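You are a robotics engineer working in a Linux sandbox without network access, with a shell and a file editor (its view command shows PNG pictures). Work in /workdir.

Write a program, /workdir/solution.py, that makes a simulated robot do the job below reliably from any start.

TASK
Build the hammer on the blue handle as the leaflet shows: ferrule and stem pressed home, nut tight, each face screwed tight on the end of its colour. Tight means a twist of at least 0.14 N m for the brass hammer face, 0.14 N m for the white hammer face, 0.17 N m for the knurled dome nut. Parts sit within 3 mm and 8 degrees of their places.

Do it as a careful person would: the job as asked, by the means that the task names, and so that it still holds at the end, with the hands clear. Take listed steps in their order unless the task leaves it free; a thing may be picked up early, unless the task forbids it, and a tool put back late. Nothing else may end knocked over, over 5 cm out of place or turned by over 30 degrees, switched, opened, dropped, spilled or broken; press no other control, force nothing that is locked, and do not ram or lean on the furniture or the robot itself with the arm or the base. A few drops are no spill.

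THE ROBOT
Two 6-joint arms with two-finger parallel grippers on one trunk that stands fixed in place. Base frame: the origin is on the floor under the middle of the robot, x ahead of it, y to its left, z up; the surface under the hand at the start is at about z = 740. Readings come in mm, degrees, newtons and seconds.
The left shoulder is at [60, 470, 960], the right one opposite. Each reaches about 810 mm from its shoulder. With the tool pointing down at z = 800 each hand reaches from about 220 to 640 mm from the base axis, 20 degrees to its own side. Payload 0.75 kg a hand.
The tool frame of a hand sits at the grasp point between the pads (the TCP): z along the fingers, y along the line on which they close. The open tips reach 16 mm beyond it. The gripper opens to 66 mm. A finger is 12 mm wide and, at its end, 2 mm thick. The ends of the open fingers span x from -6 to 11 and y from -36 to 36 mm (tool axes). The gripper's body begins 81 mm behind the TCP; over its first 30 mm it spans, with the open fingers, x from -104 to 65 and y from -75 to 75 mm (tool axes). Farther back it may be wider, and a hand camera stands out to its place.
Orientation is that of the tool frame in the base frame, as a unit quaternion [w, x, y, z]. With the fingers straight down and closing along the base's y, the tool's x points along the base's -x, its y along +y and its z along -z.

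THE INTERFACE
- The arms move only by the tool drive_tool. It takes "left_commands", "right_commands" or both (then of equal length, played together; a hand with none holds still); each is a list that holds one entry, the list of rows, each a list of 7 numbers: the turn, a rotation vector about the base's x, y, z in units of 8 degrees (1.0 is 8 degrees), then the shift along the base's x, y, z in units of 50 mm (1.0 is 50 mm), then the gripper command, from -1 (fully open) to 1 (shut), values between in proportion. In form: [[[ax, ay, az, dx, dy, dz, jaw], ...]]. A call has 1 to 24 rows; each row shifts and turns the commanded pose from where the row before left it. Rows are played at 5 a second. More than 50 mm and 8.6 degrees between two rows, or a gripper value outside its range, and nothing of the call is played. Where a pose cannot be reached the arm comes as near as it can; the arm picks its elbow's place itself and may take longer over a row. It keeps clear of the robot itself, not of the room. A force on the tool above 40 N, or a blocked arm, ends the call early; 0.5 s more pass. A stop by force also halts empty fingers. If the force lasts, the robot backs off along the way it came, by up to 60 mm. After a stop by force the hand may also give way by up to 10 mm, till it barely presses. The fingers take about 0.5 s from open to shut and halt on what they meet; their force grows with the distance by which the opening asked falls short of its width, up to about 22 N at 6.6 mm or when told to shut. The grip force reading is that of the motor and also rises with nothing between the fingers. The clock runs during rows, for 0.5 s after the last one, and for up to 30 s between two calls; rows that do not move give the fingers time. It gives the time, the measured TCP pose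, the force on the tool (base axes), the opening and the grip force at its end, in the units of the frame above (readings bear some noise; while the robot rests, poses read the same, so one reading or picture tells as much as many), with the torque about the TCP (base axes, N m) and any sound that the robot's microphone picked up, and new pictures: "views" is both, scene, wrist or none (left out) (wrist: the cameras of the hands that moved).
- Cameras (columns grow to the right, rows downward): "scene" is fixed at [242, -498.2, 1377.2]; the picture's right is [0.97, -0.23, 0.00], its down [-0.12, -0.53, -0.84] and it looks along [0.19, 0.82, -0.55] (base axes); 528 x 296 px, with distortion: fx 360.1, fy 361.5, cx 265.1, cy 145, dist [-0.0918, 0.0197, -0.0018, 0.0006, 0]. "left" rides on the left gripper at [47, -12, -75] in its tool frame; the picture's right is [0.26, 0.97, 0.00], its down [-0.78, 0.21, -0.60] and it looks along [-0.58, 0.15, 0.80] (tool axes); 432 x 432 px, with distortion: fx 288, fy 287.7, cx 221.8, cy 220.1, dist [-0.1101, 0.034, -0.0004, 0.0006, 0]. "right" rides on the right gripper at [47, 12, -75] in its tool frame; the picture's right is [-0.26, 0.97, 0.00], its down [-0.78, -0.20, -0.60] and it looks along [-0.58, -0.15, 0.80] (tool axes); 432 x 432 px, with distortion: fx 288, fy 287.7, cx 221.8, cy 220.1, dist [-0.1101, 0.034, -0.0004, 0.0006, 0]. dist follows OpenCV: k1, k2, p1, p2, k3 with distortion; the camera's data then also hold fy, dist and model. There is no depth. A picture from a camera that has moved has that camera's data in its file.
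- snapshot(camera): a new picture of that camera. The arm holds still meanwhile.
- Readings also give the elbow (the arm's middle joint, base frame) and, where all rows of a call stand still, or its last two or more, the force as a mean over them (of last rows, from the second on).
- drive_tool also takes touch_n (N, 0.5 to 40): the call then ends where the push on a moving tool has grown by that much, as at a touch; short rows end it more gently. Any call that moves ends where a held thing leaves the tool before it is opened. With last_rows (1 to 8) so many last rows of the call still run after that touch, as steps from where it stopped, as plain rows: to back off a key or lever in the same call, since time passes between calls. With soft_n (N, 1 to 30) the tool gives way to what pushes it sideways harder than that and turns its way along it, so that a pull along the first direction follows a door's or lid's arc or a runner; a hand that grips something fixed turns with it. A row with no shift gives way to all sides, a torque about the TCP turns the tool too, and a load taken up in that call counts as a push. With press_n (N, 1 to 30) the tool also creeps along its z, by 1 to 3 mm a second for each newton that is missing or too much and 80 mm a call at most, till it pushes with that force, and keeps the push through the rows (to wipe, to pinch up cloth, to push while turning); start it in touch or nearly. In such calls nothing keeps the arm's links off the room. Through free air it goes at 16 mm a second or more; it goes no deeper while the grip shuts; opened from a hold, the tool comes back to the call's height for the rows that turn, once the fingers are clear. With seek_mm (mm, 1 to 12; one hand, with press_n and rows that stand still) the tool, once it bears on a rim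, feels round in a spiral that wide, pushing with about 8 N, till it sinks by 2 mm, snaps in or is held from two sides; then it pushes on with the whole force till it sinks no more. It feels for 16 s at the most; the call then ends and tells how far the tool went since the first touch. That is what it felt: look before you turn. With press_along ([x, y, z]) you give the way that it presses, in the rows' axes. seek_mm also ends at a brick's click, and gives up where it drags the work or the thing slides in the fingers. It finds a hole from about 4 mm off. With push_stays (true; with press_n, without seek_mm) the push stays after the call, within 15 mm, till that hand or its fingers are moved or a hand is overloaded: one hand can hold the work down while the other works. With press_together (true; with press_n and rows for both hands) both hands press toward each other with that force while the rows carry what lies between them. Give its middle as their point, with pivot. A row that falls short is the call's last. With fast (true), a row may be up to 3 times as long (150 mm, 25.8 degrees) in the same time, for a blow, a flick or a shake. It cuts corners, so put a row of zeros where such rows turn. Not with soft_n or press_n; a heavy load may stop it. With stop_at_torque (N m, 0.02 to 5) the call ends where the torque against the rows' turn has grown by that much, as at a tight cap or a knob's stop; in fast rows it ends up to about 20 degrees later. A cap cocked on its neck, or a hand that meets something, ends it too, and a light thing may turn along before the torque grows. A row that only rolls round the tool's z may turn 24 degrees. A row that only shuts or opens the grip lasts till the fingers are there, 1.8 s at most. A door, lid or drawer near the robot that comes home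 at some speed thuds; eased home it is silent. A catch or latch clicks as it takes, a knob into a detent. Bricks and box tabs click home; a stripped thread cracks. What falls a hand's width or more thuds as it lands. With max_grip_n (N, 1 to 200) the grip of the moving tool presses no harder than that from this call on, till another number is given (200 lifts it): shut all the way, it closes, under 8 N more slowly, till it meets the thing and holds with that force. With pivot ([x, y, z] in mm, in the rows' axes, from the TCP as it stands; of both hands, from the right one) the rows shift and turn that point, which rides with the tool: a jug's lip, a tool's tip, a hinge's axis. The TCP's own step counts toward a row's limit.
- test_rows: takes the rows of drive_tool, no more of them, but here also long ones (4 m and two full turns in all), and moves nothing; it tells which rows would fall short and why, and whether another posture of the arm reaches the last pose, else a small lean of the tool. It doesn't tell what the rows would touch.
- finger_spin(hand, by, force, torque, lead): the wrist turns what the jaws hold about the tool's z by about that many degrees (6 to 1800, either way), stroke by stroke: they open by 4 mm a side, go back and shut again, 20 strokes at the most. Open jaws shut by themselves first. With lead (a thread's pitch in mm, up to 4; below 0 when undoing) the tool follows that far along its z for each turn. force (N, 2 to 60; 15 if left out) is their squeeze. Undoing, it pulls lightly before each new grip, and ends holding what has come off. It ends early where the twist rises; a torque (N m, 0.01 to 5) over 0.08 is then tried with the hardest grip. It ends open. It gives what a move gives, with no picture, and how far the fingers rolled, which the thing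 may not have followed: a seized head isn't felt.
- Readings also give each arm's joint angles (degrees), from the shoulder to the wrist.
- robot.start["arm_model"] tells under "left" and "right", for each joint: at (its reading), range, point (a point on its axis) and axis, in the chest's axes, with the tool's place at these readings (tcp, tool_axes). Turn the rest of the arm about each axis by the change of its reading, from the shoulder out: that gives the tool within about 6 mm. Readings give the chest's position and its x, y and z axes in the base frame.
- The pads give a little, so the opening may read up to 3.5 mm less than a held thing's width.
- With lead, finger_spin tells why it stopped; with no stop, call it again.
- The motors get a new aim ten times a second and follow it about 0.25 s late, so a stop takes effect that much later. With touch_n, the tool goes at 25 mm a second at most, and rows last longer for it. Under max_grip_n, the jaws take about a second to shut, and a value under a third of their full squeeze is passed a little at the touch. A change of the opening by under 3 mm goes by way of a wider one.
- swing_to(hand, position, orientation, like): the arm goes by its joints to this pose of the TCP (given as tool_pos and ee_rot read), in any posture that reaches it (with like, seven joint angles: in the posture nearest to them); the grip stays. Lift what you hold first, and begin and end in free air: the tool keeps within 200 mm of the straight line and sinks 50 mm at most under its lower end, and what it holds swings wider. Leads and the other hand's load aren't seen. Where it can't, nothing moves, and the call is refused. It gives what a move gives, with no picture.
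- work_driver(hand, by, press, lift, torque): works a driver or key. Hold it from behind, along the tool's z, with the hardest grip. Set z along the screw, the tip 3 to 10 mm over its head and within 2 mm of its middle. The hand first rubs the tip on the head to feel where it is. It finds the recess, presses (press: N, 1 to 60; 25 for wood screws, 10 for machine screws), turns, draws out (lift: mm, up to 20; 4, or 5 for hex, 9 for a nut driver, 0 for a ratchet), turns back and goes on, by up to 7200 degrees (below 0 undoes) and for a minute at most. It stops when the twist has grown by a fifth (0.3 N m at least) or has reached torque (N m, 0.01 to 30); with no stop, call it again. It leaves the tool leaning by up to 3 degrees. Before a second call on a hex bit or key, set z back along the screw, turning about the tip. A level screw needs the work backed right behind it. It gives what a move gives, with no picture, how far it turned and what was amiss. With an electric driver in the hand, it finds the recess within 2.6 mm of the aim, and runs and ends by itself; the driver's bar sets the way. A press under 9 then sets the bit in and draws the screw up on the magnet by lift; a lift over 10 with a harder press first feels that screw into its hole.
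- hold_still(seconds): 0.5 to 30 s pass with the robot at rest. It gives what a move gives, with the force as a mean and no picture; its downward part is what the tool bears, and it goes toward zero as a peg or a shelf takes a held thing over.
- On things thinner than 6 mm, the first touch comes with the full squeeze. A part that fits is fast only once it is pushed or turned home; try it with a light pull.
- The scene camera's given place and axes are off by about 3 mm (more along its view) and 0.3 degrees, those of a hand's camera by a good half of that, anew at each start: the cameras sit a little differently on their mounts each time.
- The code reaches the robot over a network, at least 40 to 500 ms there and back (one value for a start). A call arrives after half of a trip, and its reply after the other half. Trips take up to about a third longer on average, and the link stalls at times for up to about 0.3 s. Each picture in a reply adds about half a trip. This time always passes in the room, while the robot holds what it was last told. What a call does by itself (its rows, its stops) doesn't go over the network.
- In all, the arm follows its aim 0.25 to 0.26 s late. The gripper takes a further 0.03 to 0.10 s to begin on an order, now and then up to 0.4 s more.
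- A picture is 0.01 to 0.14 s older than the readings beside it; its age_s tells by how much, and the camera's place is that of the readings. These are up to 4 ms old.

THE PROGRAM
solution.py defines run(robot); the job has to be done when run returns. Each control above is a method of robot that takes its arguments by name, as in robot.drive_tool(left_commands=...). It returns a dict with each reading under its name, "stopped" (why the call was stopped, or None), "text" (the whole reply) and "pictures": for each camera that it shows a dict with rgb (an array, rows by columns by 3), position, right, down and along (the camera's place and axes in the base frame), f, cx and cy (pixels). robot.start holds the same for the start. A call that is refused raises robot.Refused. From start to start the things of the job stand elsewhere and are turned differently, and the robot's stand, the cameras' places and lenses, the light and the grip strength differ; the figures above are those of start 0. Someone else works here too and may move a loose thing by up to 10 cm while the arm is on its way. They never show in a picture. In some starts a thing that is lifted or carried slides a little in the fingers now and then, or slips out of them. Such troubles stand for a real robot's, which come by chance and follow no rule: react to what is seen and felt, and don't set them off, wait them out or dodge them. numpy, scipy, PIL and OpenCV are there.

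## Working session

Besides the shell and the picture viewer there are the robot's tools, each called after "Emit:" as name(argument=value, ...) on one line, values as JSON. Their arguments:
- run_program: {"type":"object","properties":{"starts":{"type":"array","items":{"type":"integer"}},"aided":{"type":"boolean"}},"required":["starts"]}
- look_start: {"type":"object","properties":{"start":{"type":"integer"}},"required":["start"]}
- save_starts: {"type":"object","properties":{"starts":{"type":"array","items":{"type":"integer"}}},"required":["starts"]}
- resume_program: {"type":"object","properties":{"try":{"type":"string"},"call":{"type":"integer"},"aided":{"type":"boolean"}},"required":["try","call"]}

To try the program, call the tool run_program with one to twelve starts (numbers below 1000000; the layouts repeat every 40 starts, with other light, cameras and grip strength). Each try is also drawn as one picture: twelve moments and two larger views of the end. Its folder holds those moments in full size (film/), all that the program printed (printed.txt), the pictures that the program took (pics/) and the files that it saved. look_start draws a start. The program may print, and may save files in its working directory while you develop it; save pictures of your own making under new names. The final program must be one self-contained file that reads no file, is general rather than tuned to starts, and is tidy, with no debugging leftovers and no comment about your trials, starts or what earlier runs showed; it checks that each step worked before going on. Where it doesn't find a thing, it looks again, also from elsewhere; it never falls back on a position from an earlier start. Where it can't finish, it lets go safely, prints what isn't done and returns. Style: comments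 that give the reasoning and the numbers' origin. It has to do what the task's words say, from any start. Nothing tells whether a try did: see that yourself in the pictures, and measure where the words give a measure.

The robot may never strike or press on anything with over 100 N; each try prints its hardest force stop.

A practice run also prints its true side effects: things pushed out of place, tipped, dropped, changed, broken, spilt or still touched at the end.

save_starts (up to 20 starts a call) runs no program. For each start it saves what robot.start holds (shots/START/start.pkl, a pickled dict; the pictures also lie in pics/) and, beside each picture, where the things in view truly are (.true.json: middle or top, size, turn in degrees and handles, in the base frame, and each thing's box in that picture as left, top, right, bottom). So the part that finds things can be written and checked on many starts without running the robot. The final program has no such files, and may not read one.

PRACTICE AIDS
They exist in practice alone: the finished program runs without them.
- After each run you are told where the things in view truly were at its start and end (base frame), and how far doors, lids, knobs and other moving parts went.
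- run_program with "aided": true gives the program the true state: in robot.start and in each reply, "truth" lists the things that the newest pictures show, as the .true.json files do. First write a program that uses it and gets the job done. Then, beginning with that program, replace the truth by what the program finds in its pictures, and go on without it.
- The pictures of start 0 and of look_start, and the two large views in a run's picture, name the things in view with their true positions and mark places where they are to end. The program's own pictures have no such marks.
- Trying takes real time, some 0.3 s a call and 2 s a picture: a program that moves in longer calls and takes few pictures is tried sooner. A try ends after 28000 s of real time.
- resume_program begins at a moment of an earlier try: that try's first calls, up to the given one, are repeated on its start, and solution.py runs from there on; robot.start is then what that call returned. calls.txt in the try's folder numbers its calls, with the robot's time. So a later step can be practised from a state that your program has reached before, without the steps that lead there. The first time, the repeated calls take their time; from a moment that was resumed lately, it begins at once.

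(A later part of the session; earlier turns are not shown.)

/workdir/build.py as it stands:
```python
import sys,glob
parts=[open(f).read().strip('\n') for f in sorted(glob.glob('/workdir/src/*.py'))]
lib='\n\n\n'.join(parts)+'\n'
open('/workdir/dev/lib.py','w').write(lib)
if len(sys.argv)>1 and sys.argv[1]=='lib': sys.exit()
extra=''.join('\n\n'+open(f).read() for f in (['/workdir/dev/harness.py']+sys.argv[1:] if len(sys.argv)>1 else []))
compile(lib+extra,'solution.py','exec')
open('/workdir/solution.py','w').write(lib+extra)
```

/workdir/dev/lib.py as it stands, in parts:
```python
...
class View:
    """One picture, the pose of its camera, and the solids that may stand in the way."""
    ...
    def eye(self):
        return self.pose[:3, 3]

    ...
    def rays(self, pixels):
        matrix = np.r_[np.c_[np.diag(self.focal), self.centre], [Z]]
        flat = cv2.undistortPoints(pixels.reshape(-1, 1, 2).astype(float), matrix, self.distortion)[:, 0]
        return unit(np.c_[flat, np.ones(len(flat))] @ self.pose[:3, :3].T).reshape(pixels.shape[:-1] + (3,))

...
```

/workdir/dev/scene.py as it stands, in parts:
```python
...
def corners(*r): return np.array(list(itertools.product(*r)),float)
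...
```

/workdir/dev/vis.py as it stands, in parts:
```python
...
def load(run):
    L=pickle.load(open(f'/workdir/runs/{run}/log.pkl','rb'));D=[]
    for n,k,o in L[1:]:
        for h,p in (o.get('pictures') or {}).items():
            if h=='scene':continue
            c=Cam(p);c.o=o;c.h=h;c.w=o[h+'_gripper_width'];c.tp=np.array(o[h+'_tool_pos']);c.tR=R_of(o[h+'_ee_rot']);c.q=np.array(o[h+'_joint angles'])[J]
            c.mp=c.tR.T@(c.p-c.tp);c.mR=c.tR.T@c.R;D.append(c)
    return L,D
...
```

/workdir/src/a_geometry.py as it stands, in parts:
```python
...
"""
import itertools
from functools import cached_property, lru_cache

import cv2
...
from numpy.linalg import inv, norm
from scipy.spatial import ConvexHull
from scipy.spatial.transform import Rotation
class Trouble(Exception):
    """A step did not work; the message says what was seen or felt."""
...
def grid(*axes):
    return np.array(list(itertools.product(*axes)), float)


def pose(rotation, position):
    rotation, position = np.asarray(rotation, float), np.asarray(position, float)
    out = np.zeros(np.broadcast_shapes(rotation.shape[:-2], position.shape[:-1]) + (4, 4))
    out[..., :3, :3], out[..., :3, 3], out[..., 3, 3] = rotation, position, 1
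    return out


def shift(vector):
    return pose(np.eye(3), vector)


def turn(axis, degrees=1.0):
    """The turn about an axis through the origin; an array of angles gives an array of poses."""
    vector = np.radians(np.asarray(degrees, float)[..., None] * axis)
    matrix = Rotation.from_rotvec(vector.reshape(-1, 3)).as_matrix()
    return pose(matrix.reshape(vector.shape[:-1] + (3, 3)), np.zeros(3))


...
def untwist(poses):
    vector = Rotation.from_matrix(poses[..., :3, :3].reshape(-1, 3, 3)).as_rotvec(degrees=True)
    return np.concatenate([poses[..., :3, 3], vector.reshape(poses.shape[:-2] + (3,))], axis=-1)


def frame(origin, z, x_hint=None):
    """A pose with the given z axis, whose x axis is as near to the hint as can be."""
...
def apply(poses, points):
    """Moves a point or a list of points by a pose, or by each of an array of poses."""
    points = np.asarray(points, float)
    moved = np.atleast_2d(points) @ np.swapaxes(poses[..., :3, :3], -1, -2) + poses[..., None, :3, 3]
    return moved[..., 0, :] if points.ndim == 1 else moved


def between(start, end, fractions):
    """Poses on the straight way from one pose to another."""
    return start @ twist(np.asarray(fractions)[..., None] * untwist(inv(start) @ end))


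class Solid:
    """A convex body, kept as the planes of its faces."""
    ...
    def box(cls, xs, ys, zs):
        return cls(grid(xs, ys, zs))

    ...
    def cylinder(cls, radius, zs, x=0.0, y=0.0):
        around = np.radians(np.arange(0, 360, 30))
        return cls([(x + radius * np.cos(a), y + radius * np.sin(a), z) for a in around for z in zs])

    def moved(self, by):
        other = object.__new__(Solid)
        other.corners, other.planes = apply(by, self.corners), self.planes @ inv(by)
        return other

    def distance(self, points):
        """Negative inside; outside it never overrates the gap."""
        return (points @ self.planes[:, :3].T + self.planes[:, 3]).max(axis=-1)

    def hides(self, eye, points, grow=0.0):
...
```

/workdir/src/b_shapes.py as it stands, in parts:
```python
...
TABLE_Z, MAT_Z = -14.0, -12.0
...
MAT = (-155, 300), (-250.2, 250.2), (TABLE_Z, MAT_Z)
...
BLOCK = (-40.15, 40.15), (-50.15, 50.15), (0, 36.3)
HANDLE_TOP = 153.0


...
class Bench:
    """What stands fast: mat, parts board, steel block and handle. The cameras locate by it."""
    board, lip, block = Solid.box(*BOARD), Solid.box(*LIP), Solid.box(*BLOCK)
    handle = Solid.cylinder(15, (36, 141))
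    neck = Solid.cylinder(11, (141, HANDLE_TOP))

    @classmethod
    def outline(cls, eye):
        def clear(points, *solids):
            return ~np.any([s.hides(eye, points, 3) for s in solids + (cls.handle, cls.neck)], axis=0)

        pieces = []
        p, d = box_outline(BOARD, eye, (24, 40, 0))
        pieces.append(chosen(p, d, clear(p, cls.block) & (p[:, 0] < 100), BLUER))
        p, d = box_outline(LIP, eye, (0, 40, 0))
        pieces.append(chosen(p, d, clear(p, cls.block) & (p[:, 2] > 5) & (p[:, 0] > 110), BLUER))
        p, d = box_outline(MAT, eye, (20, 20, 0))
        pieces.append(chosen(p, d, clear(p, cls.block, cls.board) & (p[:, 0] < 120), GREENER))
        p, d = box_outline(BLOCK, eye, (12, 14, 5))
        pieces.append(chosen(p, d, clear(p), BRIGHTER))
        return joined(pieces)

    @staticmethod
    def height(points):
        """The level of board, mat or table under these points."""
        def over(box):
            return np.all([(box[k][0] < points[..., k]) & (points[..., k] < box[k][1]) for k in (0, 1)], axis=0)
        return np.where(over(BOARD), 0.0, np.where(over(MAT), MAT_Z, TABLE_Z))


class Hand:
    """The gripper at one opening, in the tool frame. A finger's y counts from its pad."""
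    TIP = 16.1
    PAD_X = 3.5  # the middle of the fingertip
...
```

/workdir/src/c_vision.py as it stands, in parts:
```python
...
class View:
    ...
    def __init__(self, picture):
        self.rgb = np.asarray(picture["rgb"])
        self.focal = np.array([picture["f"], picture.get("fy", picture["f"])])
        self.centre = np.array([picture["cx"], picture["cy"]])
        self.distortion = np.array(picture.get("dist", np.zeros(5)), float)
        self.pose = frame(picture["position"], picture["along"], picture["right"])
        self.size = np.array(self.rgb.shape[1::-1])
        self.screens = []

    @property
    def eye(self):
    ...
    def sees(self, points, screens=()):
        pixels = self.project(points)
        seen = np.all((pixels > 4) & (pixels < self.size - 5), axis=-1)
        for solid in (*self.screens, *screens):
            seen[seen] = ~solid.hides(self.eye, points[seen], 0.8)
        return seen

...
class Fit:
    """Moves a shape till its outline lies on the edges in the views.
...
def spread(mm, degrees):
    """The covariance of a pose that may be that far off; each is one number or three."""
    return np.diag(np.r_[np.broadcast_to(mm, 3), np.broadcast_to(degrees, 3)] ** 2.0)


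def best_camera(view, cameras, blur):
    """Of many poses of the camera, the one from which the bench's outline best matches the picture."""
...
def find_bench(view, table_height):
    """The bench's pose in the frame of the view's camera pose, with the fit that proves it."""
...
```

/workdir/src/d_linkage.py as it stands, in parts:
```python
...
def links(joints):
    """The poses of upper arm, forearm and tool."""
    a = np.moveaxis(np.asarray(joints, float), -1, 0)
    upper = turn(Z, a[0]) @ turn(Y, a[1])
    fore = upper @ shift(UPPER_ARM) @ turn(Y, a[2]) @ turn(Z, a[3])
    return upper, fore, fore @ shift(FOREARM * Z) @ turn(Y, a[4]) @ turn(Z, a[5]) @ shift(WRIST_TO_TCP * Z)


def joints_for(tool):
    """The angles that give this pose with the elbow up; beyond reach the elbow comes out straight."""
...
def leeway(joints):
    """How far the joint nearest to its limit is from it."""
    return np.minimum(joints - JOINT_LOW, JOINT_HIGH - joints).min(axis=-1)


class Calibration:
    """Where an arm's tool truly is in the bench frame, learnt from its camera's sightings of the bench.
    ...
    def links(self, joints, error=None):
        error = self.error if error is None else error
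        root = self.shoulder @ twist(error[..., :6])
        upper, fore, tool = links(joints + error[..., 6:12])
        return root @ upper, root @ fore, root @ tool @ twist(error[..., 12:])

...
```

View /workdir/runs/005_start0/film.png

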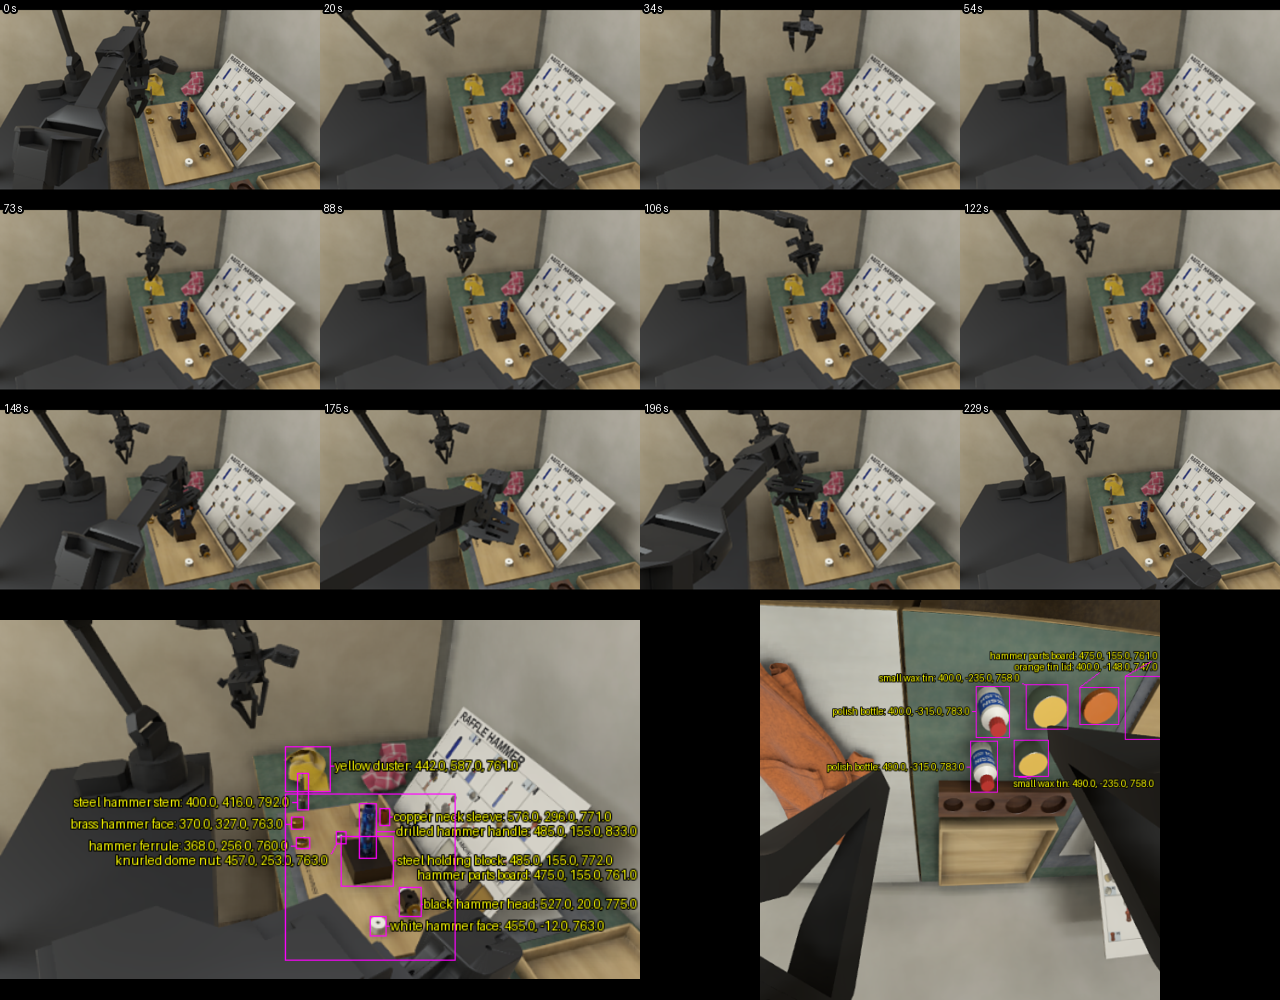

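```bash
cd /workdir && python3 build.py lib && cat > dev/t.py <<'EOF'
import sys; sys.path.insert(0,'/workdir/dev')
from lib import *
import pickle
np.set_printoptions(precision=1,suppress=True,linewidth=200)
s=pickle.load(open('/workdir/shots/0/start.pkl','rb'))
v=View(s['pictures']['scene'])
def hit(px,z):
    r=v.rays((np.array([px],float)-[0,620])*528/640)[0]; return v.eye+r*(z-v.eye[2])/r[2]
print(hit((210,753),833),hit((219,922),833))
for z in(990,1005,1020): print(hit((462,707),z),hit((619,827),z))
L=pickle.load(open('/workdir/runs/005_start0/log.pkl','rb'))
seen=set()
for n,k,o in L:
    t=o.get('truth')
    if isinstance(t,dict): t=t.get('things',sum(t.values(),[]))
    for th in t or []:
        if th['name'] not in seen: seen.add(th['name']); print({a:b for a,b in th.items() if a!='box'})
EOF
python3 dev/t.py
```

```text
[184.  589.9 833. ] [187.7  -6.3 833. ]
[792.5 383.7 990. ] [ 796.8 -106.2  990. ]
[ 771.1  349.6 1005. ] [ 775.3 -121.4 1005. ]
[ 749.8  315.4 1020. ] [ 753.8 -136.6 1020. ]
{'name': 'copper neck sleeve', 'centre': [576.0, 296.0, 771.0], 'size': [22.0, 22.0, 34.0], 'yaw': -90.0, 'tilt': 0, 'foot_top_z': [754.0, 788.0]}
{'name': 'black hammer head', 'centre': [527.0, 20.0, 775.0], 'size': [26.0, 28.0, 64.0], 'yaw': 107.0, 'tilt': 90, 'foot_top_z': [762.0, 788.0]}
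{'name': 'hammer ferrule', 'centre': [368.0, 256.0, 760.0], 'size': [28.0, 28.0, 12.0], 'yaw': 151.0, 'tilt': 0, 'foot_top_z': [754.0, 766.0]}
{'name': 'steel hammer stem', 'centre': [400.0, 416.0, 792.0], 'size': [27.0, 27.0, 104.0], 'yaw': 1.0, 'tilt': 0, 'foot_top_z': [740.0, 844.0]}
{'name': 'knurled dome nut', 'centre': [457.0, 253.0, 763.0], 'size': [24.0, 24.0, 18.0], 'yaw': -106.0, 'tilt': 0, 'foot_top_z': [754.0, 772.0]}
{'name': 'brass hammer face', 'centre': [370.0, 327.0, 763.0], 'size': [28.0, 28.0, 18.0], 'yaw': 31.0, 'tilt': 0, 'foot_top_z': [754.0, 772.0]}
{'name': 'white hammer face', 'centre': [455.0, -12.0, 763.0], 'size': [28.0, 28.0, 18.0], 'yaw': -172.0, 'tilt': 0, 'foot_top_z': [754.0, 772.0]}
{'name': 'drilled hammer handle', 'centre': [485.0, 155.0, 833.0], 'size': [30.0, 30.0, 147.0], 'yaw': -90.0, 'tilt': 0, 'foot_top_z': [760.0, 907.0]}
{'name': 'orange tin lid', 'centre': [400.0, -148.0, 747.0], 'size': [52.0, 52.0, 14.0], 'yaw': -90.0, 'tilt': 0, 'foot_top_z': [740.0, 753.0]}
{'name': 'steel holding block', 'centre': [485.0, 155.0, 772.0], 'size': [100.0, 80.0, 36.0], 'yaw': -90.0, 'tilt': 0, 'foot_top_z': [754.0, 790.0]}
{'name': 'hammer parts board', 'centre': [475.0, 155.0, 761.0], 'size': [460.0, 250.0, 38.0], 'yaw': -90.0, 'tilt': 0, 'foot_top_z': [742.0, 780.0]}
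{'name': 'small wax tin', 'centre': [400.0, -235.0, 758.0], 'size': [47.0, 47.0, 36.0], 'yaw': -90.0, 'tilt': 0, 'foot_top_z': [740.0, 776.0]}
{'name': 'polish bottle', 'centre': [400.0, -315.0, 783.0], 'size': [34.0, 34.0, 87.0], 'yaw': -90.0, 'tilt': 0, 'foot_top_z': [740.0, 827.0]}
{'name': 'yellow duster', 'centre': [442.0, 587.0, 761.0], 'corners': [[410.0, 502.0, 741.0], [488.0, 479.0, 741.0], [464.0, 673.0, 758.0], [391.0, 676.0, 743.0]], 'top_z': 800.0, 'own_corners': [[488.0, 479.0, 741.0], [482.0, 558.0, 741.0], [391.0, 676.0, 743.0], [440.0, 496.0, 750.0]], 'lies_open': 0.19}
{'name': 'hammer leaflet', 'centre': [719.0, 146.0, 875.0], 'size': [420.0, 193.0, 265.0], 'yaw': -90.0, 'tilt': 0, 'foot_top_z': [742.0, 1007.0]}
{'name': 'pink cloth', 'centre': [686.0, 534.0, 764.0], 'corners': [[583.0, 495.0, 762.0], [645.0, 435.0, 748.0], [746.0, 592.0, 794.0], [691.0, 641.0, 741.0]], 'top_z': 807.0, 'own_corners': [[691.0, 641.0, 741.0], [680.0, 548.0, 741.0], [623.0, 496.0, 782.0], [669.0, 601.0, 751.0]], 'lies_open': 0.23}
{'name': 'brown polish stand', 'centre': [590.0, -256.0, 755.0], 'size': [252.0, 66.0, 30.0], 'yaw': -90.0, 'tilt': 0, 'foot_top_z': [740.0, 770.0]}
{'name': 'square wooden tray', 'centre': [780.0, -255.0, 757.0], 'size': [250.0, 245.0, 35.0], 'yaw': -90.0, 'tilt': 0, 'foot_top_z': [740.0, 775.0]}
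```

```bash
cd /workdir && python3 - <<'EOF'
import re
p='src/a_geometry.py'; s=open(p).read()
s=s.replace('''        return (points @ self.planes[:, :3].T + self.planes[:, 3]).max(axis=-1)
''','''        heights = self.planes[:, :3] @ points.reshape(-1, 3).T + self.planes[:, 3:]
        return heights.max(axis=0).reshape(points.shape[:-1])
''')
s+='''

def gaps(points, solids, limit):
    """The distance from each point to the nearest of the solids, up to the limit."""
    columns = np.ascontiguousarray(points.reshape(-1, 3).T)
    out = np.full(columns.shape[1], float(limit))
    for solid in solids:
        low, high = solid.corners.min(axis=0) - limit, solid.corners.max(axis=0) + limit
        near = np.flatnonzero(np.all((columns > low[:, None]) & (columns < high[:, None]), axis=0))
        if len(near):
            out[near] = np.minimum(out[near], solid.distance(columns[:, near].T))
    return out.reshape(points.shape[:-1])
'''
s=s.replace("import itertools\n","import itertools\nfrom collections import deque\n")
open(p,'w').write(s)
p='src/b_shapes.py'; s=open(p).read()
s=s.replace('''    @staticmethod
    @lru_cache(maxsize=None)
    def at(opening):
        return Hand(opening)
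''','''    @staticmethod
    @lru_cache(maxsize=None)
    def at(opening):
        return Hand(opening)

    @cached_property
    def skin(self):
        """Points all over the hand, and the berth that each needs: more where its place is less sure."""
        points = np.concatenate([solid.skin(9 if k < 2 else 26) for k, solid in enumerate(self.solids)])
        return points, np.interp(-points[:, 2], (0, 100), (0, 5))
''')
open(p,'w').write(s)
EOF
cat > src/e_arm.py <<'EOF'
# ---------------------------------------------------------------------------------------- arms

WIDE_OPEN = 66


class Arm:
    """One arm with its gripper and camera. Poses given to it are true ones, in the bench frame."""
    # By how much each joint's command leads it when it comes to rest from a falling and from a
    # rising move. Friction and weight cause this; the arm refines the numbers with every move.
    LEAD = np.array([[-0.3, -0.6, -1.6, -0.15, -0.3, -0.35], [0.3, 0.6, -0.4, 0.15, 0.3, 0.35]])
    FOREARM_POINTS, LINK_RADIUS = np.outer(np.linspace(0, FOREARM, 9), Z), 45
    UPPER_SOLID = Solid.box((-45, 105), (-50, 50), (0, 345))
    FORE_SOLID = Solid.box((-45, 45), (-45, 45), (-30, FOREARM + 30))
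    TRAVEL_GAP = 25

    def __init__(self, cell, name, shoulder):
        self.cell, self.name, self.shoulder = cell, name, shoulder
        self.calibration = Calibration(inv(cell.bench) @ shoulder)
        self.command, self.lead, self.rising = self.joints, self.LEAD.copy(), np.zeros(6, int)
        self.jaw = -1.0
        self.mount = inv(self.read_pose) @ View(cell.reply["pictures"][name]).pose
        self.views = deque(maxlen=12)
        self.held, self.grip = None, None  # the part in the hand, and its pose in the tool frame

    # Readings

    def reading(self, key):
        return np.array(self.cell.reply[f"{self.name}_{key}"])

    @property
    def read_pose(self):
        return pose(Rotation.from_quat(np.roll(self.reading("ee_rot"), -1)).as_matrix(), self.reading("tool_pos"))

    @property
    def joints(self):
        return joints_for(inv(self.shoulder) @ self.read_pose)

    @property
    def tool(self):
        return self.calibration.tool(self.joints)

    @property
    def opening(self):
        return float(self.reading("gripper_width"))

    @property
    def other(self):
        return next(arm for arm in self.cell.arms if arm is not self)

    # Room to move

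    def solids(self, joints=None):
        upper, fore, tool = self.calibration.links(self.joints if joints is None else joints)
        load = [solid.moved(self.grip) for solid in self.held.solids] if self.held else []
        return ([solid.moved(tool) for solid in Hand.at(round(self.opening)).solids + load]
                + [self.UPPER_SOLID.moved(upper), self.FORE_SOLID.moved(fore)])

    def clearance(self, joints, solids, opening=None, load=()):
        """The least gap between the solids and forearm, hand or load (points in the tool frame)."""
        _, fore, tool = self.calibration.links(joints)
        points, berth = Hand.at(round(self.opening if opening is None else opening)).skin
        points, berth = np.vstack([points, *load]), np.r_[berth, np.zeros(len(load))]
        hand = gaps(apply(tool, points), solids, self.TRAVEL_GAP + 6) - berth
        arm = gaps(apply(fore, self.FOREARM_POINTS), solids, self.TRAVEL_GAP + self.LINK_RADIUS + 1) - self.LINK_RADIUS
        return np.minimum(hand.min(axis=-1), arm.min(axis=-1))

    def route(self, goal):
        """Joint postures that lead to the goal clear of everything; less clear only near the two ends."""
        start, solids = self.joints, self.cell.solids() + self.other.solids()
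        load = apply(self.grip, self.held.skin) if self.held else ()
        ends = np.array([start, goal])
        end_gaps = self.clearance(ends, solids, load=load)

        def is_free(a, b):
            path = np.linspace(a, b, int(sweep(a, b) / 20) + 2)
            needed = np.min(end_gaps - 3 + 0.15 * sweep(path[:, None], ends), axis=1).clip(None, self.TRAVEL_GAP)
            return all(np.all(self.clearance(path[k::3], solids, load=load) >= needed[k::3])
                       for k in range(min(3, len(path))))

        if is_free(start, goal):
            return [goal]
        random = np.random.default_rng(0)
        raised = self.calibration.joints(shift(np.outer([40, 80, 130, 200], Z))[:, None] @ self.calibration.tool(ends))
        about = start + random.random((160, 1)) * (goal - start) + random.normal((0, -15, 0, 0, 0, 0), 18, (160, 6))
        stops = np.r_[raised.reshape(-1, 6), about].clip(JOINT_LOW, JOINT_HIGH)
        stops = stops[self.clearance(stops, solids, load=load) > min(end_gaps.min() + 5, self.TRAVEL_GAP)]
        stops = np.r_[ends, stops]
        lengths, known_free = sweep(stops[:, None], stops) + 40, set()
        # The shortest chain of stops is tried, and any blocked leg struck out, till one is free.
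        for _ in range(600):
            before, chain = dijkstra(lengths, indices=0, return_predecessors=True)[1], [1]
            while chain[0] > 0:
                chain.insert(0, before[chain[0]])
            if chain[0] < 0:
                break
            for leg in zip(chain, chain[1:]):
                if leg not in known_free and not is_free(*stops[list(leg)]):
                    lengths[leg] = lengths[leg[::-1]] = 0
                    break
                known_free.add(leg)
            else:
                return list(stops[chain[1:]])
        raise Trouble(f"the {self.name} arm finds no free way")

    # Motion

    def play(self, commands, rest=0, **options):
        """Sends commanded postures as rows, then that many rows of rest. Gives the last reply."""
        commands = np.array([self.command, *commands])
        poses = links(commands)[2]
        turns = untwist(poses[1:] @ inv(poses[:-1]))[:, 3:] / 8
        rows = np.r_[np.c_[turns, np.diff(poses[:, :3, 3], axis=0) / 50], np.zeros((rest, 6))]
        rows = np.c_[rows, np.full(len(rows), self.jaw)]
        self.command = commands[-1]
        for some in np.array_split(rows, (len(rows) - 1) // 24 + 1):
            reply = self.cell.call("drive_tool", **{f"{self.name}_commands": [some.tolist()]}, **options)
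            if reply["stopped"]:
                self.command = self.joints
                break
        return reply

    def follow(self, postures, mm=40.0, degrees=7.0, rest=3, **options):
        """Moves through joint postures at that much a row, with each joint's command leading it."""
        start, commands, command = self.joints, [], self.command
        path = paced(np.array([start, *postures]), mm, degrees)
        extreme, moving = start, np.zeros(6, bool)
        for joints in path:
            moves = abs(joints - extreme) > 0.02
            self.rising = np.where(moves, joints > extreme, self.rising)
            extreme, moving = np.where(moves, joints, extreme), moving | moves
            wanted = np.where(moving, joints + self.lead[self.rising, range(6)], command)
            commands += list(paced(np.array([command, wanted]), 48, 8.3))
            command = wanted
        reply = self.play(commands, rest, **options)
        if not options and not reply["stopped"]:
            self.learn_lead(start)
        return reply

    def learn_lead(self, start):
        side, now = (self.rising, range(6)), self.joints
        surplus = self.command - now - self.lead[side]
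        # A joint that stuck tells only that it needs at least this lead.
        surplus[(abs(now - start) < 0.06) & ((surplus > 0) != self.rising)] = 0
        self.lead[side] += surplus
        # After a long move it is the weight that has changed, which shifts both leads alike.
        self.lead[1 - self.rising, range(6)] += surplus * min(sweep(start, now) / 60, 1)
        band = np.diff(self.lead, axis=0)[0].clip(*np.outer((0.4, 2), np.diff(self.LEAD, axis=0)))
        self.lead[1 - self.rising, range(6)] = self.lead[side] - (2 * self.rising - 1) * band

    def travel(self, goal):
        """Goes to a pose or a posture by a free way."""
        goal = self.calibration.joints(goal) if np.ndim(goal) == 2 else np.asarray(goal, float)
        reply = self.follow(self.route(goal), rest=4)
        if reply["stopped"]:
            raise Trouble(f"the {self.name} arm was stopped on its way: {reply['stopped']}")

    def glide(self, goal, mm=10.0, **options):
        """Goes to a pose on the straight way."""
        return self.follow(self.calibration.joints(between(self.tool, goal, np.linspace(0.1, 1, 10))), mm, 4, **options)

    def settle(self, goal, within=0.4, tries=5):
        """Nudges the tool till it rests at the pose."""
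        for _ in range(tries):
            miss = untwist(inv(goal) @ self.tool)
            if norm(miss[:3]) < within and norm(miss[3:]) < 1.5 * within:
                break
            self.glide(goal, rest=2)

    def open(self, width):
        self.jaw = 1 - 2 * min(width, WIDE_OPEN) / WIDE_OPEN
        self.play([self.command], rest=2)

    def anchor(self):
        """Makes the commanded pose known again, which rows only ever change by steps."""
        joints = self.joints + self.lead.mean(axis=0)
        goal = self.shoulder @ links(joints)[2]
        self.cell.call("swing_to", hand=self.name, position=goal[:3, 3].tolist(),
                       orientation=np.roll(Rotation.from_matrix(goal[:3, :3]).as_quat(), 1).tolist())
        self.command = joints

    # Sight

    def snapshot(self):
        view = View(self.cell.call("snapshot", camera=self.name)["pictures"][self.name])
        view.joints, view.opening = self.joints, self.opening
        view.pose = self.tool @ self.mount
        view.screens = [s.moved(self.tool) for s in Hand.at(round(self.opening)).fingers] + self.other.solids()
        self.views.append(view)
        return view

    def look(self):
        """A picture, which also refines the calibration."""
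        view = self.snapshot()
        self.sight_bench(view)
        return view

    def sight_bench(self, view):
        tool, doubt = self.calibration.tool(view.joints), self.calibration.doubt(view.joints)
        view.pose, reaches = tool @ self.mount, (4, 2, 2)
        slack = np.sqrt(np.trace(doubt[3:, 3:]) + np.trace(doubt[:3, :3]) / 25)  # 5 mm look like a degree
        if slack > 0.5:
            span = min(3 * slack, 10)
            pans = np.arange(-span, span, 0.75)
            view.pose = best_camera(view, view.pose @ turn(grid(pans, pans, pans[::2])), 3)
            tool, doubt, reaches = view.pose @ inv(self.mount), spread(2 * span, span / 2), (10, 7, 4, 2, 2)
        view.screens[:6] = [s.moved(tool) for s in Hand.at(round(view.opening)).fingers]
        fit = Fit(Bench, np.eye(4), [view], 9 * doubt, reaches, tool, self.cell.part_solids())
        if fit.count * fit.support > 15 and fit.support > 0.45:
            self.calibration.add(view.joints, inv(fit.pose) @ tool, fit.information)
        for earlier in self.views:
            earlier.move_to(self.calibration.tool(earlier.joints) @ self.mount)
        return fit

    def find_mount(self, views):
        """Finds the camera's true place on the hand by the open fingers, which are in every picture."""
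        for view in views:
            view.pose, view.screens = self.mount, []
        fit = Fit(Hand.at(WIDE_OPEN), np.eye(4), views, spread(3, 0.3), (14, 8, 4, 2, 2), self.mount)
        self.mount = inv(fit.pose) @ self.mount
        return fit


def sweep(a, b):
    """About how far the hand's farthest-moving point goes between two postures."""
    return norm((a - b) * (9, 9, 7, 3.5, 3.5, 2), axis=-1)  # mm for each degree of each joint


def paced(postures, mm, degrees):
    """Postures along a path, the first left out, with at most that much tool motion between them."""
    dense = np.concatenate([np.linspace(a, b, int(sweep(a, b) / 15) + 2) for a, b in zip(postures, postures[1:])])
    tools = links(dense)[2]
    steps = untwist(inv(tools[:-1]) @ tools[1:])
    rows = np.r_[0, np.cumsum(np.maximum(norm(steps[:, :3], axis=1) / mm, norm(steps[:, 3:], axis=1) / degrees))]
    marks = np.linspace(0, rows[-1], int(rows[-1]) + 2)[1:]
    return np.stack([np.interp(marks, rows, column) for column in dense.T], axis=1)
EOF
python3 - <<'EOF'
p='/workdir/src/a_geometry.py'; s=open(p).read()
s=s.replace("from scipy.spatial import ConvexHull","from scipy.sparse.csgraph import dijkstra\nfrom scipy.spatial import ConvexHull")
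open(p,'w').write(s)
p='/workdir/src/c_vision.py'; s=open(p).read()
s=s.replace('''        self.screens = []

''','''        self.screens, self.fingers = [], []  # the fingers are kept in the camera's own frame

''')
s=s.replace('''        for solid in (*self.screens, *screens):
''','''        for solid in (*[finger.moved(self.pose) for finger in self.fingers], *self.screens, *screens):
''')
open(p,'w').write(s)
p='/workdir/src/e_arm.py'; s=open(p).read()
s=s.replace('''        view.joints, view.opening = self.joints, self.opening
        view.pose = self.tool @ self.mount
        view.screens = [s.moved(self.tool) for s in Hand.at(round(self.opening)).fingers] + self.other.solids()
''','''        view.joints, view.pose, view.screens = self.joints, self.tool @ self.mount, self.other.solids()
        view.fingers = [finger.moved(inv(self.mount)) for finger in Hand.at(round(self.opening)).fingers]
''')
s=s.replace('''        view.screens[:6] = [s.moved(tool) for s in Hand.at(round(view.opening)).fingers]
''','')
s=s.replace("earlier.move_to(self.calibration.tool(earlier.joints) @ self.mount)","earlier.pose = self.calibration.tool(earlier.joints) @ self.mount")
s=s.replace('''        for view in views:
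            view.pose, view.screens = self.mount, []
        fit = Fit(Hand.at(WIDE_OPEN), np.eye(4), views, spread(3, 0.3), (14, 8, 4, 2, 2), self.mount)
        self.mount = inv(fit.pose) @ self.mount
''','''        hand, bare = Hand.at(WIDE_OPEN), [copy(view) for view in views]
        for view in bare:
            view.pose, view.screens, view.fingers = self.mount, [], []
        fit = Fit(hand, np.eye(4), bare, spread(3, 0.3), (14, 8, 4, 2, 2), self.mount)
        self.mount = inv(fit.pose) @ self.mount
        for view in views:
            view.fingers = [finger.moved(inv(self.mount)) for finger in hand.fingers]
''')
open(p,'w').write(s)
p='/workdir/src/a_geometry.py'; s=open(p).read()
s=s.replace("from functools","from copy import copy\nfrom functools")
open(p,'w').write(s)
EOF
cat > src/g_cell.py <<'EOF'
# ---------------------------------------------------------------------------------------- cell

class Cell:
    """The robot, and all that is known of what stands round it."""
    # Upper arm upright, forearm level and turned a little inward, hand down: high and out of the way.
    PARK = {"left": (-15, 0, 85, 0, 80, 0), "right": (15, 0, 85, 0, 80, 0)}

    def __init__(self, robot):
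        self.robot, self.reply = robot, robot.start
        self.parts = []
        self.bench = find_bench(View(robot.start["pictures"]["scene"]), 740).pose
        chest = np.array(robot.start["chest position"])
        self.arms = [Arm(self, name, shift(chest + robot.start["arm_model"][name]["point"][1]))
                     for name in ("left", "right")]
        deck = Solid.box((-300, 190), (-650, 650), (700, 838)).moved(inv(self.bench))  # carries the arms
        self.furniture = [deck, *Bench.solids]

    def call(self, control, **arguments):
        reply = getattr(self.robot, control)(**arguments)
        self.reply = {**self.reply, **reply}
        return reply

    def part_solids(self, but=()):
        return [solid.moved(part.pose) for part in self.parts
                if part.pose is not None and part not in but for solid in part.solids]

    def solids(self, but=()):
        return self.furniture + self.part_solids([*but, *[arm.held for arm in self.arms]])
EOF
python3 - <<'EOF'
p='/workdir/src/b_shapes.py'; s=open(p).read()
s=s.replace('''    neck = Solid.cylinder(11, (141, HANDLE_TOP))
''','''    neck = Solid.cylinder(11, (141, HANDLE_TOP))
    table, mat = Solid.box((-190, 500), (-900, 900), (-60, TABLE_Z)), Solid.box(*MAT)
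    holder = Solid.box(*HOLDER)
    leaflet = Solid([(x, y, z) for x, z in ((132, TABLE_Z), (280, 262), (400, 262), (400, TABLE_Z)) for y in (-260, 260)])
    wall = Solid.box((-900, 900), (570, 700), (-60, 900))
    bottles, cloths = Solid.box((-130, 400), (-900, -350), (-60, 80)), Solid.box((-130, 400), (320, 900), (-60, 55))
    solids = [table, mat, board, lip, block, handle, neck, holder, leaflet, wall, bottles, cloths]
''')
s=s.replace('''HANDLE_TOP = 153.0
''','''HOLDER = (22, 68), (135, 195), (0, 26)
HANDLE_TOP = 153.0
''')
open(p,'w').write(s)
EOF
cat > dev/harness.py <<'EOF'
import pickle, time, traceback, zlib
np.set_printoptions(precision=2,suppress=True,linewidth=220)
NAMES={'hammer ferrule':'ferrule','steel hammer stem':'stem','copper neck sleeve':'sleeve','black hammer head':'head','knurled dome nut':'nut','brass hammer face':'brass face','white hammer face':'white face','drilled hammer handle':'handle','steel holding block':'block'}
def extra(o):
    return ' | '.join(l for l in o['text'].split('\n') if l and not l.startswith(('left_','right_','chest','time_s','left joints','right joints')))
class Log:
    def __init__(s,robot):
        s.r=robot;s.start=robot.start;s.Refused=robot.Refused;s.log=[('start',{},robot.start)];s.truth={};s.notes=[];s.see(robot.start);s.f=open('dbg.txt','w');s.t0=time.time()
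    def see(s,o):
        for t in o.get('truth') or []:
            if t['name'] in NAMES: s.truth[NAMES[t['name']]]=dict(t,n=len(s.log)-1)
    def __getattr__(s,n):
        def f(**k):
            o=getattr(s.r,n)(**k);s.log.append((n,k,o));s.see(o)
            e=extra(o)
            if e and n!='snapshot': dbg('   call',n,{a:b for a,b in k.items() if 'commands' not in a},'stopped=',o.get('stopped'),e)
            return o
        return f
    def save(s):
        for n,k,o in s.log:
            for p in (o.get('pictures') or {}).values():
                if 'rgb' in p: p['png']=cv2.imencode('.png',np.asarray(p.pop('rgb')))[1]
        pickle.dump((s.log,s.notes),open('log.pkl','wb'))
def dbg(*a):
    print(f'[{len(LOG.log)-1}]',*a,file=LOG.f,flush=True)
def note(kind,**k): LOG.notes.append(dict(k,kind=kind,n=len(LOG.log)-1))
_snap=Arm.snapshot
def snap(self):
    v=_snap(self);v.n=len(LOG.log)-1;note('view',arm=self.name,pose=v.pose,mount=self.mount,opening=self.opening,of=v.n);return v
Arm.snapshot=snap
_sight=Arm.sight_bench
def sight(self,view):
    before=self.calibration.tool(view.joints);n0=len(self.calibration.sightings)
    fit=_sight(self,view)
    dbg('   sight',self.name,view.n,'n',fit.count,'sup %.2f'%fit.support,'used',len(self.calibration.sightings)-n0,'chg',untwist(inv(before)@self.calibration.tool(view.joints)))
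    for v in self.views: note('view',arm=self.name,pose=v.pose,mount=self.mount,of=v.n)
    return fit
Arm.sight_bench=sight
_run=globals().get('run')
def run(robot):
    global LOG
    LOG=Log(robot)
    try: globals().get('main',_run)(LOG)
    except Exception: dbg(traceback.format_exc());print(traceback.format_exc()[-700:])
    finally:
        print('calls',len(LOG.log),'real %.0f cpu %.0f'%(time.time()-LOG.t0,time.process_time()));LOG.save()
EOF
cat > dev/x1.py <<'EOF'
def cam_poses(arm,target,dist,elev,azims,rolls=np.arange(-180,180,20)):
    out=[]
    for a in azims:
        d=np.array([np.cos(np.radians(a))*np.cos(np.radians(elev)),np.sin(np.radians(a))*np.cos(np.radians(elev)),np.sin(np.radians(elev))])
        out.append(frame(target+dist*d,-d)@turn(Z,rolls))
    return np.concatenate(out)
def pickview(arm,cams,gap=15):
    q=arm.calibration.joints(cams@inv(arm.mount));q=q[leeway(q)>3]
    if not len(q): return None
    q=q[arm.clearance(q,arm.cell.solids()+arm.other.solids())>gap]
    if not len(q): return None
    return q[sweep(q,arm.joints).argmin()]
def calibrate(cell):
    for a in cell.arms: a.anchor()
    for a in cell.arms[::-1]: a.travel(cell.PARK[a.name])
    for a,s in zip(cell.arms,(1,-1)):
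        vs=[]
        for t,d,e,az,r in [((-20,90*s,0),400,75,130*s,0),((-20,60*s,0),350,60,150*s,60),((-30,0,0),380,70,100*s,-60),((0,120*s,0),330,55,70*s,0),((-40,100*s,0),300,88,100*s,100)]:
            q=a.calibration.joints(cam_poses(a,np.array(t),d,e,[az-20,az,az+20])@inv(a.mount));q=q[leeway(q)>3]
            q=q[a.clearance(q,cell.solids())>24] if len(q) else q
            if not len(q): dbg('no view');continue
            a.travel(q[abs(q[:,5]-r).argmin()]);vs.append(a.snapshot())
        m0=a.mount;f=a.find_mount(vs);dbg('mount',f.support,untwist(inv(m0)@a.mount))
        for v in vs: a.sight_bench(v)
        dbg(a.calibration.error)
        a.travel(cell.PARK[a.name])
class P: pass
def main(robot):
    cell=Cell(robot);L,R=cell.arms
    calibrate(cell)
    H=np.array(LOG.truth['handle']['centre'])*[1,1,0]+[0,0,754]
    for n,t in LOG.truth.items():
        if n in('handle','block'):continue
        p=P();p.name=n;p.pose=shift(t['centre']-H);r=max(t['size'])/2 if t['tilt']%180>10 else t['size'][0]/2;h=np.diff(t['foot_top_z'])[0]/2
        p.solids=[Solid.cylinder(r,(-h,h))];cell.parts.append(p)
    p=P();p.name='neck';p.pose=shift([0,0,145]);p.solids=[]
    for p in [p]+sorted(cell.parts,key=lambda p:-p.pose[1,3]):
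        c=p.pose[:3,3];a=L if c[1]>-60 else R
        if sweep(a.other.joints,np.array(cell.PARK[a.other.name]))>50: a.other.travel(cell.PARK[a.other.name])
        for e in (10,22,35,55,85):
            q=pickview(a,np.concatenate([cam_poses(a,c,d,e,np.arange(0,360,20))@turn(X,tl) for d in ((130,) if p.name=='stem' else (105,125)) for tl in(0,-15,15)]),8)
            if q is None: dbg('no view',p.name,e);continue
            a.travel(q);T=a.calibration.tool(q);ms=[]
            for k in range(4):
                ms.append(norm(untwist(inv(T)@a.tool)[:3]))
                if e!=55:break
                dbg('  miss',untwist(inv(T)@a.tool),q-a.joints,a.command-a.joints);a.glide(T,rest=2)
            v=a.look();note('close',name=p.name,centre=c,elev=e);dbg(p.name,e,np.array(ms))
    print('done')
EOF
python3 build.py dev/x1.py
```

```text
(no output)
```

Emit:
run_program(starts=[0], aided=true)

```text
start 0: the program ran to its end; ended at 124 s after 59 calls; force stops 0; side effects: none; picture: runs/008_start0/film.png
truly, at the start (base frame, mm): copper neck sleeve middle [576.0, 296.0, 771.0], turned -90.0 degrees; black hammer head middle [527.0, 20.0, 775.0], turned 107.0 degrees; hammer ferrule middle [368.0, 256.0, 760.0], turned 151.0 degrees; steel hammer stem middle [400.0, 416.0, 792.0], turned 1.0 degrees; knurled dome nut middle [457.0, 253.0, 763.0], turned -106.0 degrees; brass hammer face middle [370.0, 327.0, 763.0], turned 31.0 degrees; white hammer face middle [455.0, -12.0, 763.0], turned -172.0 degrees; drilled hammer handle middle [485.0, 155.0, 833.0], turned -90.0 degrees; orange tin lid middle [400.0, -148.0, 747.0], turned -90.0 degrees; steel holding block middle [485.0, 155.0, 772.0], turned -90.0 degrees; hammer parts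 board middle [475.0, 155.0, 761.0], turned -90.0 degrees; orange tin lid middle [490.0, -148.0, 747.0], turned -90.0 degrees; small wax tin middle [400.0, -235.0, 758.0], turned -90.0 degrees; polish bottle middle [400.0, -315.0, 783.0], turned -90.0 degrees; yellow duster middle [442.0, 587.0, 761.0], its own corners [[488.0, 479.0, 741.0], [482.0, 558.0, 741.0], [391.0, 676.0, 743.0], [440.0, 496.0, 750.0]], 19% lying open
truly, at the end (base frame, mm): hammer ferrule middle [368.0, 256.0, 760.0], turned 151.0 degrees; steel hammer stem middle [400.0, 416.0, 792.0], turned 1.0 degrees; brass hammer face middle [370.0, 327.0, 763.0], turned 31.0 degrees; yellow duster middle [442.0, 587.0, 761.0], its own corners [[488.0, 479.0, 741.0], [482.0, 558.0, 741.0], [391.0, 676.0, 743.0], [440.0, 496.0, 750.0]], 19% lying open; hammer parts board middle [475.0, 155.0, 761.0], turned -90.0 degrees; pink cloth middle [686.0, 534.0, 764.0], its own corners [[691.0, 641.0, 741.0], [680.0, 548.0, 741.0], [623.0, 496.0, 782.0], [669.0, 601.0, 751.0]], 23% lying open; polish bottle middle [490.0, -315.0, 783.0], turned -90.0 degrees; small wax tin middle [490.0, -235.0, 758.0], turned -90.0 degrees; brown polish stand middle [590.0, -256.0, 755.0], turned -90.0 degrees; hammer leaflet middle [719.0, 146.0, 875.0], turned -90.0 degrees; orange tin lid middle [490.0, -148.0, 747.0], turned -90.0 degrees; orange t-shirt middle [555.0, -594.0, 752.0], its own corners (two of the hem, then the upper outer ends) [[361.0, -591.0, 745.0], [358.0, -604.0, 765.0], [509.0, -676.0, 759.0], [504.0, -514.0, 759.0]], the middle of its top edge [665.0, -608.0, 759.0], 37% lying open
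Traceback (most recent call last):
  File "solution.py", line 850, in run
    try: globals().get('main',_run)(LOG)
         ~~~~~~~~~~~~~~~~~~~~~~~~~~^^^^^
  File "solution.py", line 898, in main
    a.travel(q);T=a.calibration.tool(q);ms=[]
    ~~~~~~~~^^^
  File "solution.py", line 692, in travel
    reply = self.follow(self.route(goal), rest=4)
                        ~~~~~~~~~~^^^^^^
  File "solution.py", line 642, in route
    raise Trouble(f"the {self.name} arm finds no free way")
<run_path>.Trouble: the left arm finds no free way

calls 60 real 82 cpu 5
```

```bash
cd /workdir && cat runs/008_start0/dbg.txt
```

```text
[16] mount 0.8760442838541348 [-0.35 -1.11 -1.48 -0.02  0.19 -0.03]
[16]    sight left 6 n 128 sup 0.87 used 1 chg [-5.61  2.15 -4.38 -1.98  2.39 -2.16]
[16]    sight left 8 n 162 sup 0.97 used 1 chg [-0.41 -7.93  0.85 -0.84 -0.41 -1.02]
[16]    sight left 11 n 207 sup 0.94 used 1 chg [ 1.11  5.58  0.5   1.01 -0.31  0.82]
[16]    sight left 13 n 159 sup 0.87 used 1 chg [0.44 2.26 1.38 0.44 0.06 0.21]
[16]    sight left 16 n 106 sup 0.92 used 1 chg [ 0.29 -0.19 -0.41 -0.01  0.15 -0.  ]
[16] [ 7.68  0.55 -6.24 -0.15 -0.54 -0.4  -0.1  -0.13  0.12  1.33  1.63 -1.86  0.27 -0.01 -0.89  0.07  0.07 -0.01]
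[30] mount 0.9048436588182456 [ 0.09 -0.7  -2.15 -0.18 -0.04  0.09]
[30]    sight right 20 n 185 sup 0.95 used 1 chg [ 2.54  3.35  0.59 -0.95 -1.42  1.21]
[30]    sight right 22 n 163 sup 0.92 used 1 chg [-2.31 -2.42 -0.08 -0.01 -0.17  0.18]
[30]    sight right 25 n 156 sup 0.91 used 1 chg [-2.9   0.75 -0.22 -0.58  0.03 -0.03]
[30]    sight right 28 n 160 sup 0.93 used 1 chg [ 0.41 -0.48 -0.26 -0.13  0.03  0.02]
[30]    sight right 30 n 139 sup 0.93 used 1 chg [-0.04  0.12 -0.05  0.02  0.06  0.  ]
[30] [-2.39  0.29  0.81 -0.56 -0.85  0.08  0.02  0.02  0.14 -0.21 -1.3   1.56 -0.04  0.09 -1.45 -0.11  0.08  0.01]
[33]    sight left 33 n 83 sup 0.96 used 1 chg [-0.3  -0.29  0.13  0.11 -0.06  0.03]
[33] neck 10 [7.47]
[35]    sight left 35 n 58 sup 0.96 used 1 chg [-0.04 -0.03 -0.16 -0.02 -0.01 -0.  ]
[35] neck 22 [4.2]
[37]    sight left 37 n 39 sup 1.00 used 1 chg [-0.02  0.04 -0.11  0.   -0.02 -0.01]
[37] neck 35 [2.64]
[38]   miss [-1.67 -1.62  0.31  0.32 -0.31 -0.28] [ 0.07  0.03 -0.16  0.31 -0.25  0.11] [-0.25 -0.57  0.52 -0.26 -0.82  0.55]
[39]   miss [ 0.02 -0.95  0.44 -0.04 -0.17  0.08] [-0.11  0.06 -0.26  0.34  0.2  -0.44] [ 0.25 -0.51 -0.65  0.2  -0.62  0.11]
[40]   miss [ 1.21  0.38 -0.63 -0.13  0.05  0.12] [-0.14  0.06  0.03  0.06  0.04 -0.29] [-0.4  -0.45 -0.63  0.27 -0.34 -0.45]
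[41]   miss [-0.37 -2.47  1.5   0.51  0.08  0.07] [ 0.07 -0.11 -0.19 -0.31 -0.18  0.22] [-0.32 -0.55  0.32 -0.05 -0.51 -0.23]
[43]    sight left 43 n 100 sup 0.92 used 1 chg [ 0.25  0.22 -0.03  0.   -0.03  0.  ]
[43] neck 55 [2.35 1.05 1.42 2.91]
[45]    sight left 45 n 94 sup 0.92 used 1 chg [ 0.16 -0.04 -0.02  0.03 -0.02  0.01]
[45] neck 85 [3.49]
[47]    sight left 47 n 10 sup 0.97 used 0 chg [-0.  0.  0. -0. -0.  0.]
[47] stem 10 [7.09]
[49]    sight left 49 n 11 sup 0.90 used 0 chg [ 0.  0.  0.  0. -0.  0.]
[49] stem 22 [3.9]
[51]    sight left 51 n 13 sup 0.86 used 0 chg [ 0.  0.  0. -0. -0. -0.]
[51] stem 35 [4.03]
[52]   miss [ 2.12 -2.67  2.86  0.02 -0.32 -0.52] [-0.74 -0.02  0.04  0.    0.19 -0.08] [-0.28 -0.6   0.09  0.05  0.55 -0.56]
[53]   miss [-1.01  0.41 -1.11  0.26  0.05 -0.01] [ 0.3  -0.04  0.05 -0.   -0.36  0.25] [-0.59 -0.62  0.14  0.04  0.19 -0.3 ]
[54]   miss [ 0.03 -0.18 -2.15 -0.28  0.25  0.23] [ 0.17  0.42 -0.22 -0.02  0.12 -0.2 ] [-0.07 -1.48 -0.08  0.02  0.07 -0.22]
[55]   miss [ 0.33  1.02 -1.98 -0.15 -0.08 -0.51] [ 0.15  0.06  0.3   0.34 -0.23  0.26] [ 0.08 -0.5  -0.47  0.03  0.08 -0.24]
[57]    sight left 57 n 18 sup 0.83 used 0 chg [ 0. -0.  0.  0. -0.  0.]
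[57] stem 55 [4.44 1.56 2.16 2.25]
[59]    sight left 59 n 22 sup 0.81 used 1 chg [ 0.08 -0.22  0.15  0.01 -0.01  0.02]
[59] stem 85 [2.79]
[59] Traceback (most recent call last):
  File "solution.py", line 850, in run
    try: globals().get('main',_run)(LOG)
         ~~~~~~~~~~~~~~~~~~~~~~~~~~^^^^^
  File "solution.py", line 898, in main
    a.travel(q);T=a.calibration.tool(q);ms=[]
    ~~~~~~~~^^^
  File "solution.py", line 692, in travel
    reply = self.follow(self.route(goal), rest=4)
                        ~~~~~~~~~~^^^^^^
  File "solution.py", line 642, in route
    raise Trouble(f"the {self.name} arm finds no free way")
<run_path>.Trouble: the left arm finds no free way
```

```bash
cd /workdir && cat > dev/x2.py <<'EOF'
def main(robot):
    cell=Cell(robot);L,R=cell.arms
    for a in cell.arms: a.anchor()
    R.travel(cell.PARK['right'])
    L.travel([-40,35,55,10,75,20])
    q0=L.command.copy()
    def show(t): dbg(t,'cmd',L.command-q0,'q',L.joints-q0,'rd',L.reading('joint angles')[[0,1,3,4,5,6]],'F',L.reading('ft_force'))
    show('arr')
    for k in range(3): cell.call('hold_still',seconds=1.0);show('hold')
    for d in [0.15]*14+[-0.15]*20+[0.15]*16:
        L.play([L.command+d],rest=1);show('step')
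    for k in range(2): cell.call('hold_still',seconds=3.0);show('hold')
    for c in (0,0.3,0,-0.3,0):
        amp=np.linspace(1.0,0.05,22)*(-1)**np.arange(22)
        L.play([q0+c+a_*np.array([.6,1,1,.5,.6,.7]) for a_ in amp]+[q0+c],rest=1);show('dither')
    for c in (0,0.3,0,-0.3,0):
        L.play([q0+c-2]*4+[q0+c-2+2*k/10 for k in range(11)],rest=2);show('oneway')
EOF
python3 build.py dev/x2.py
```

```text
(no output)
```

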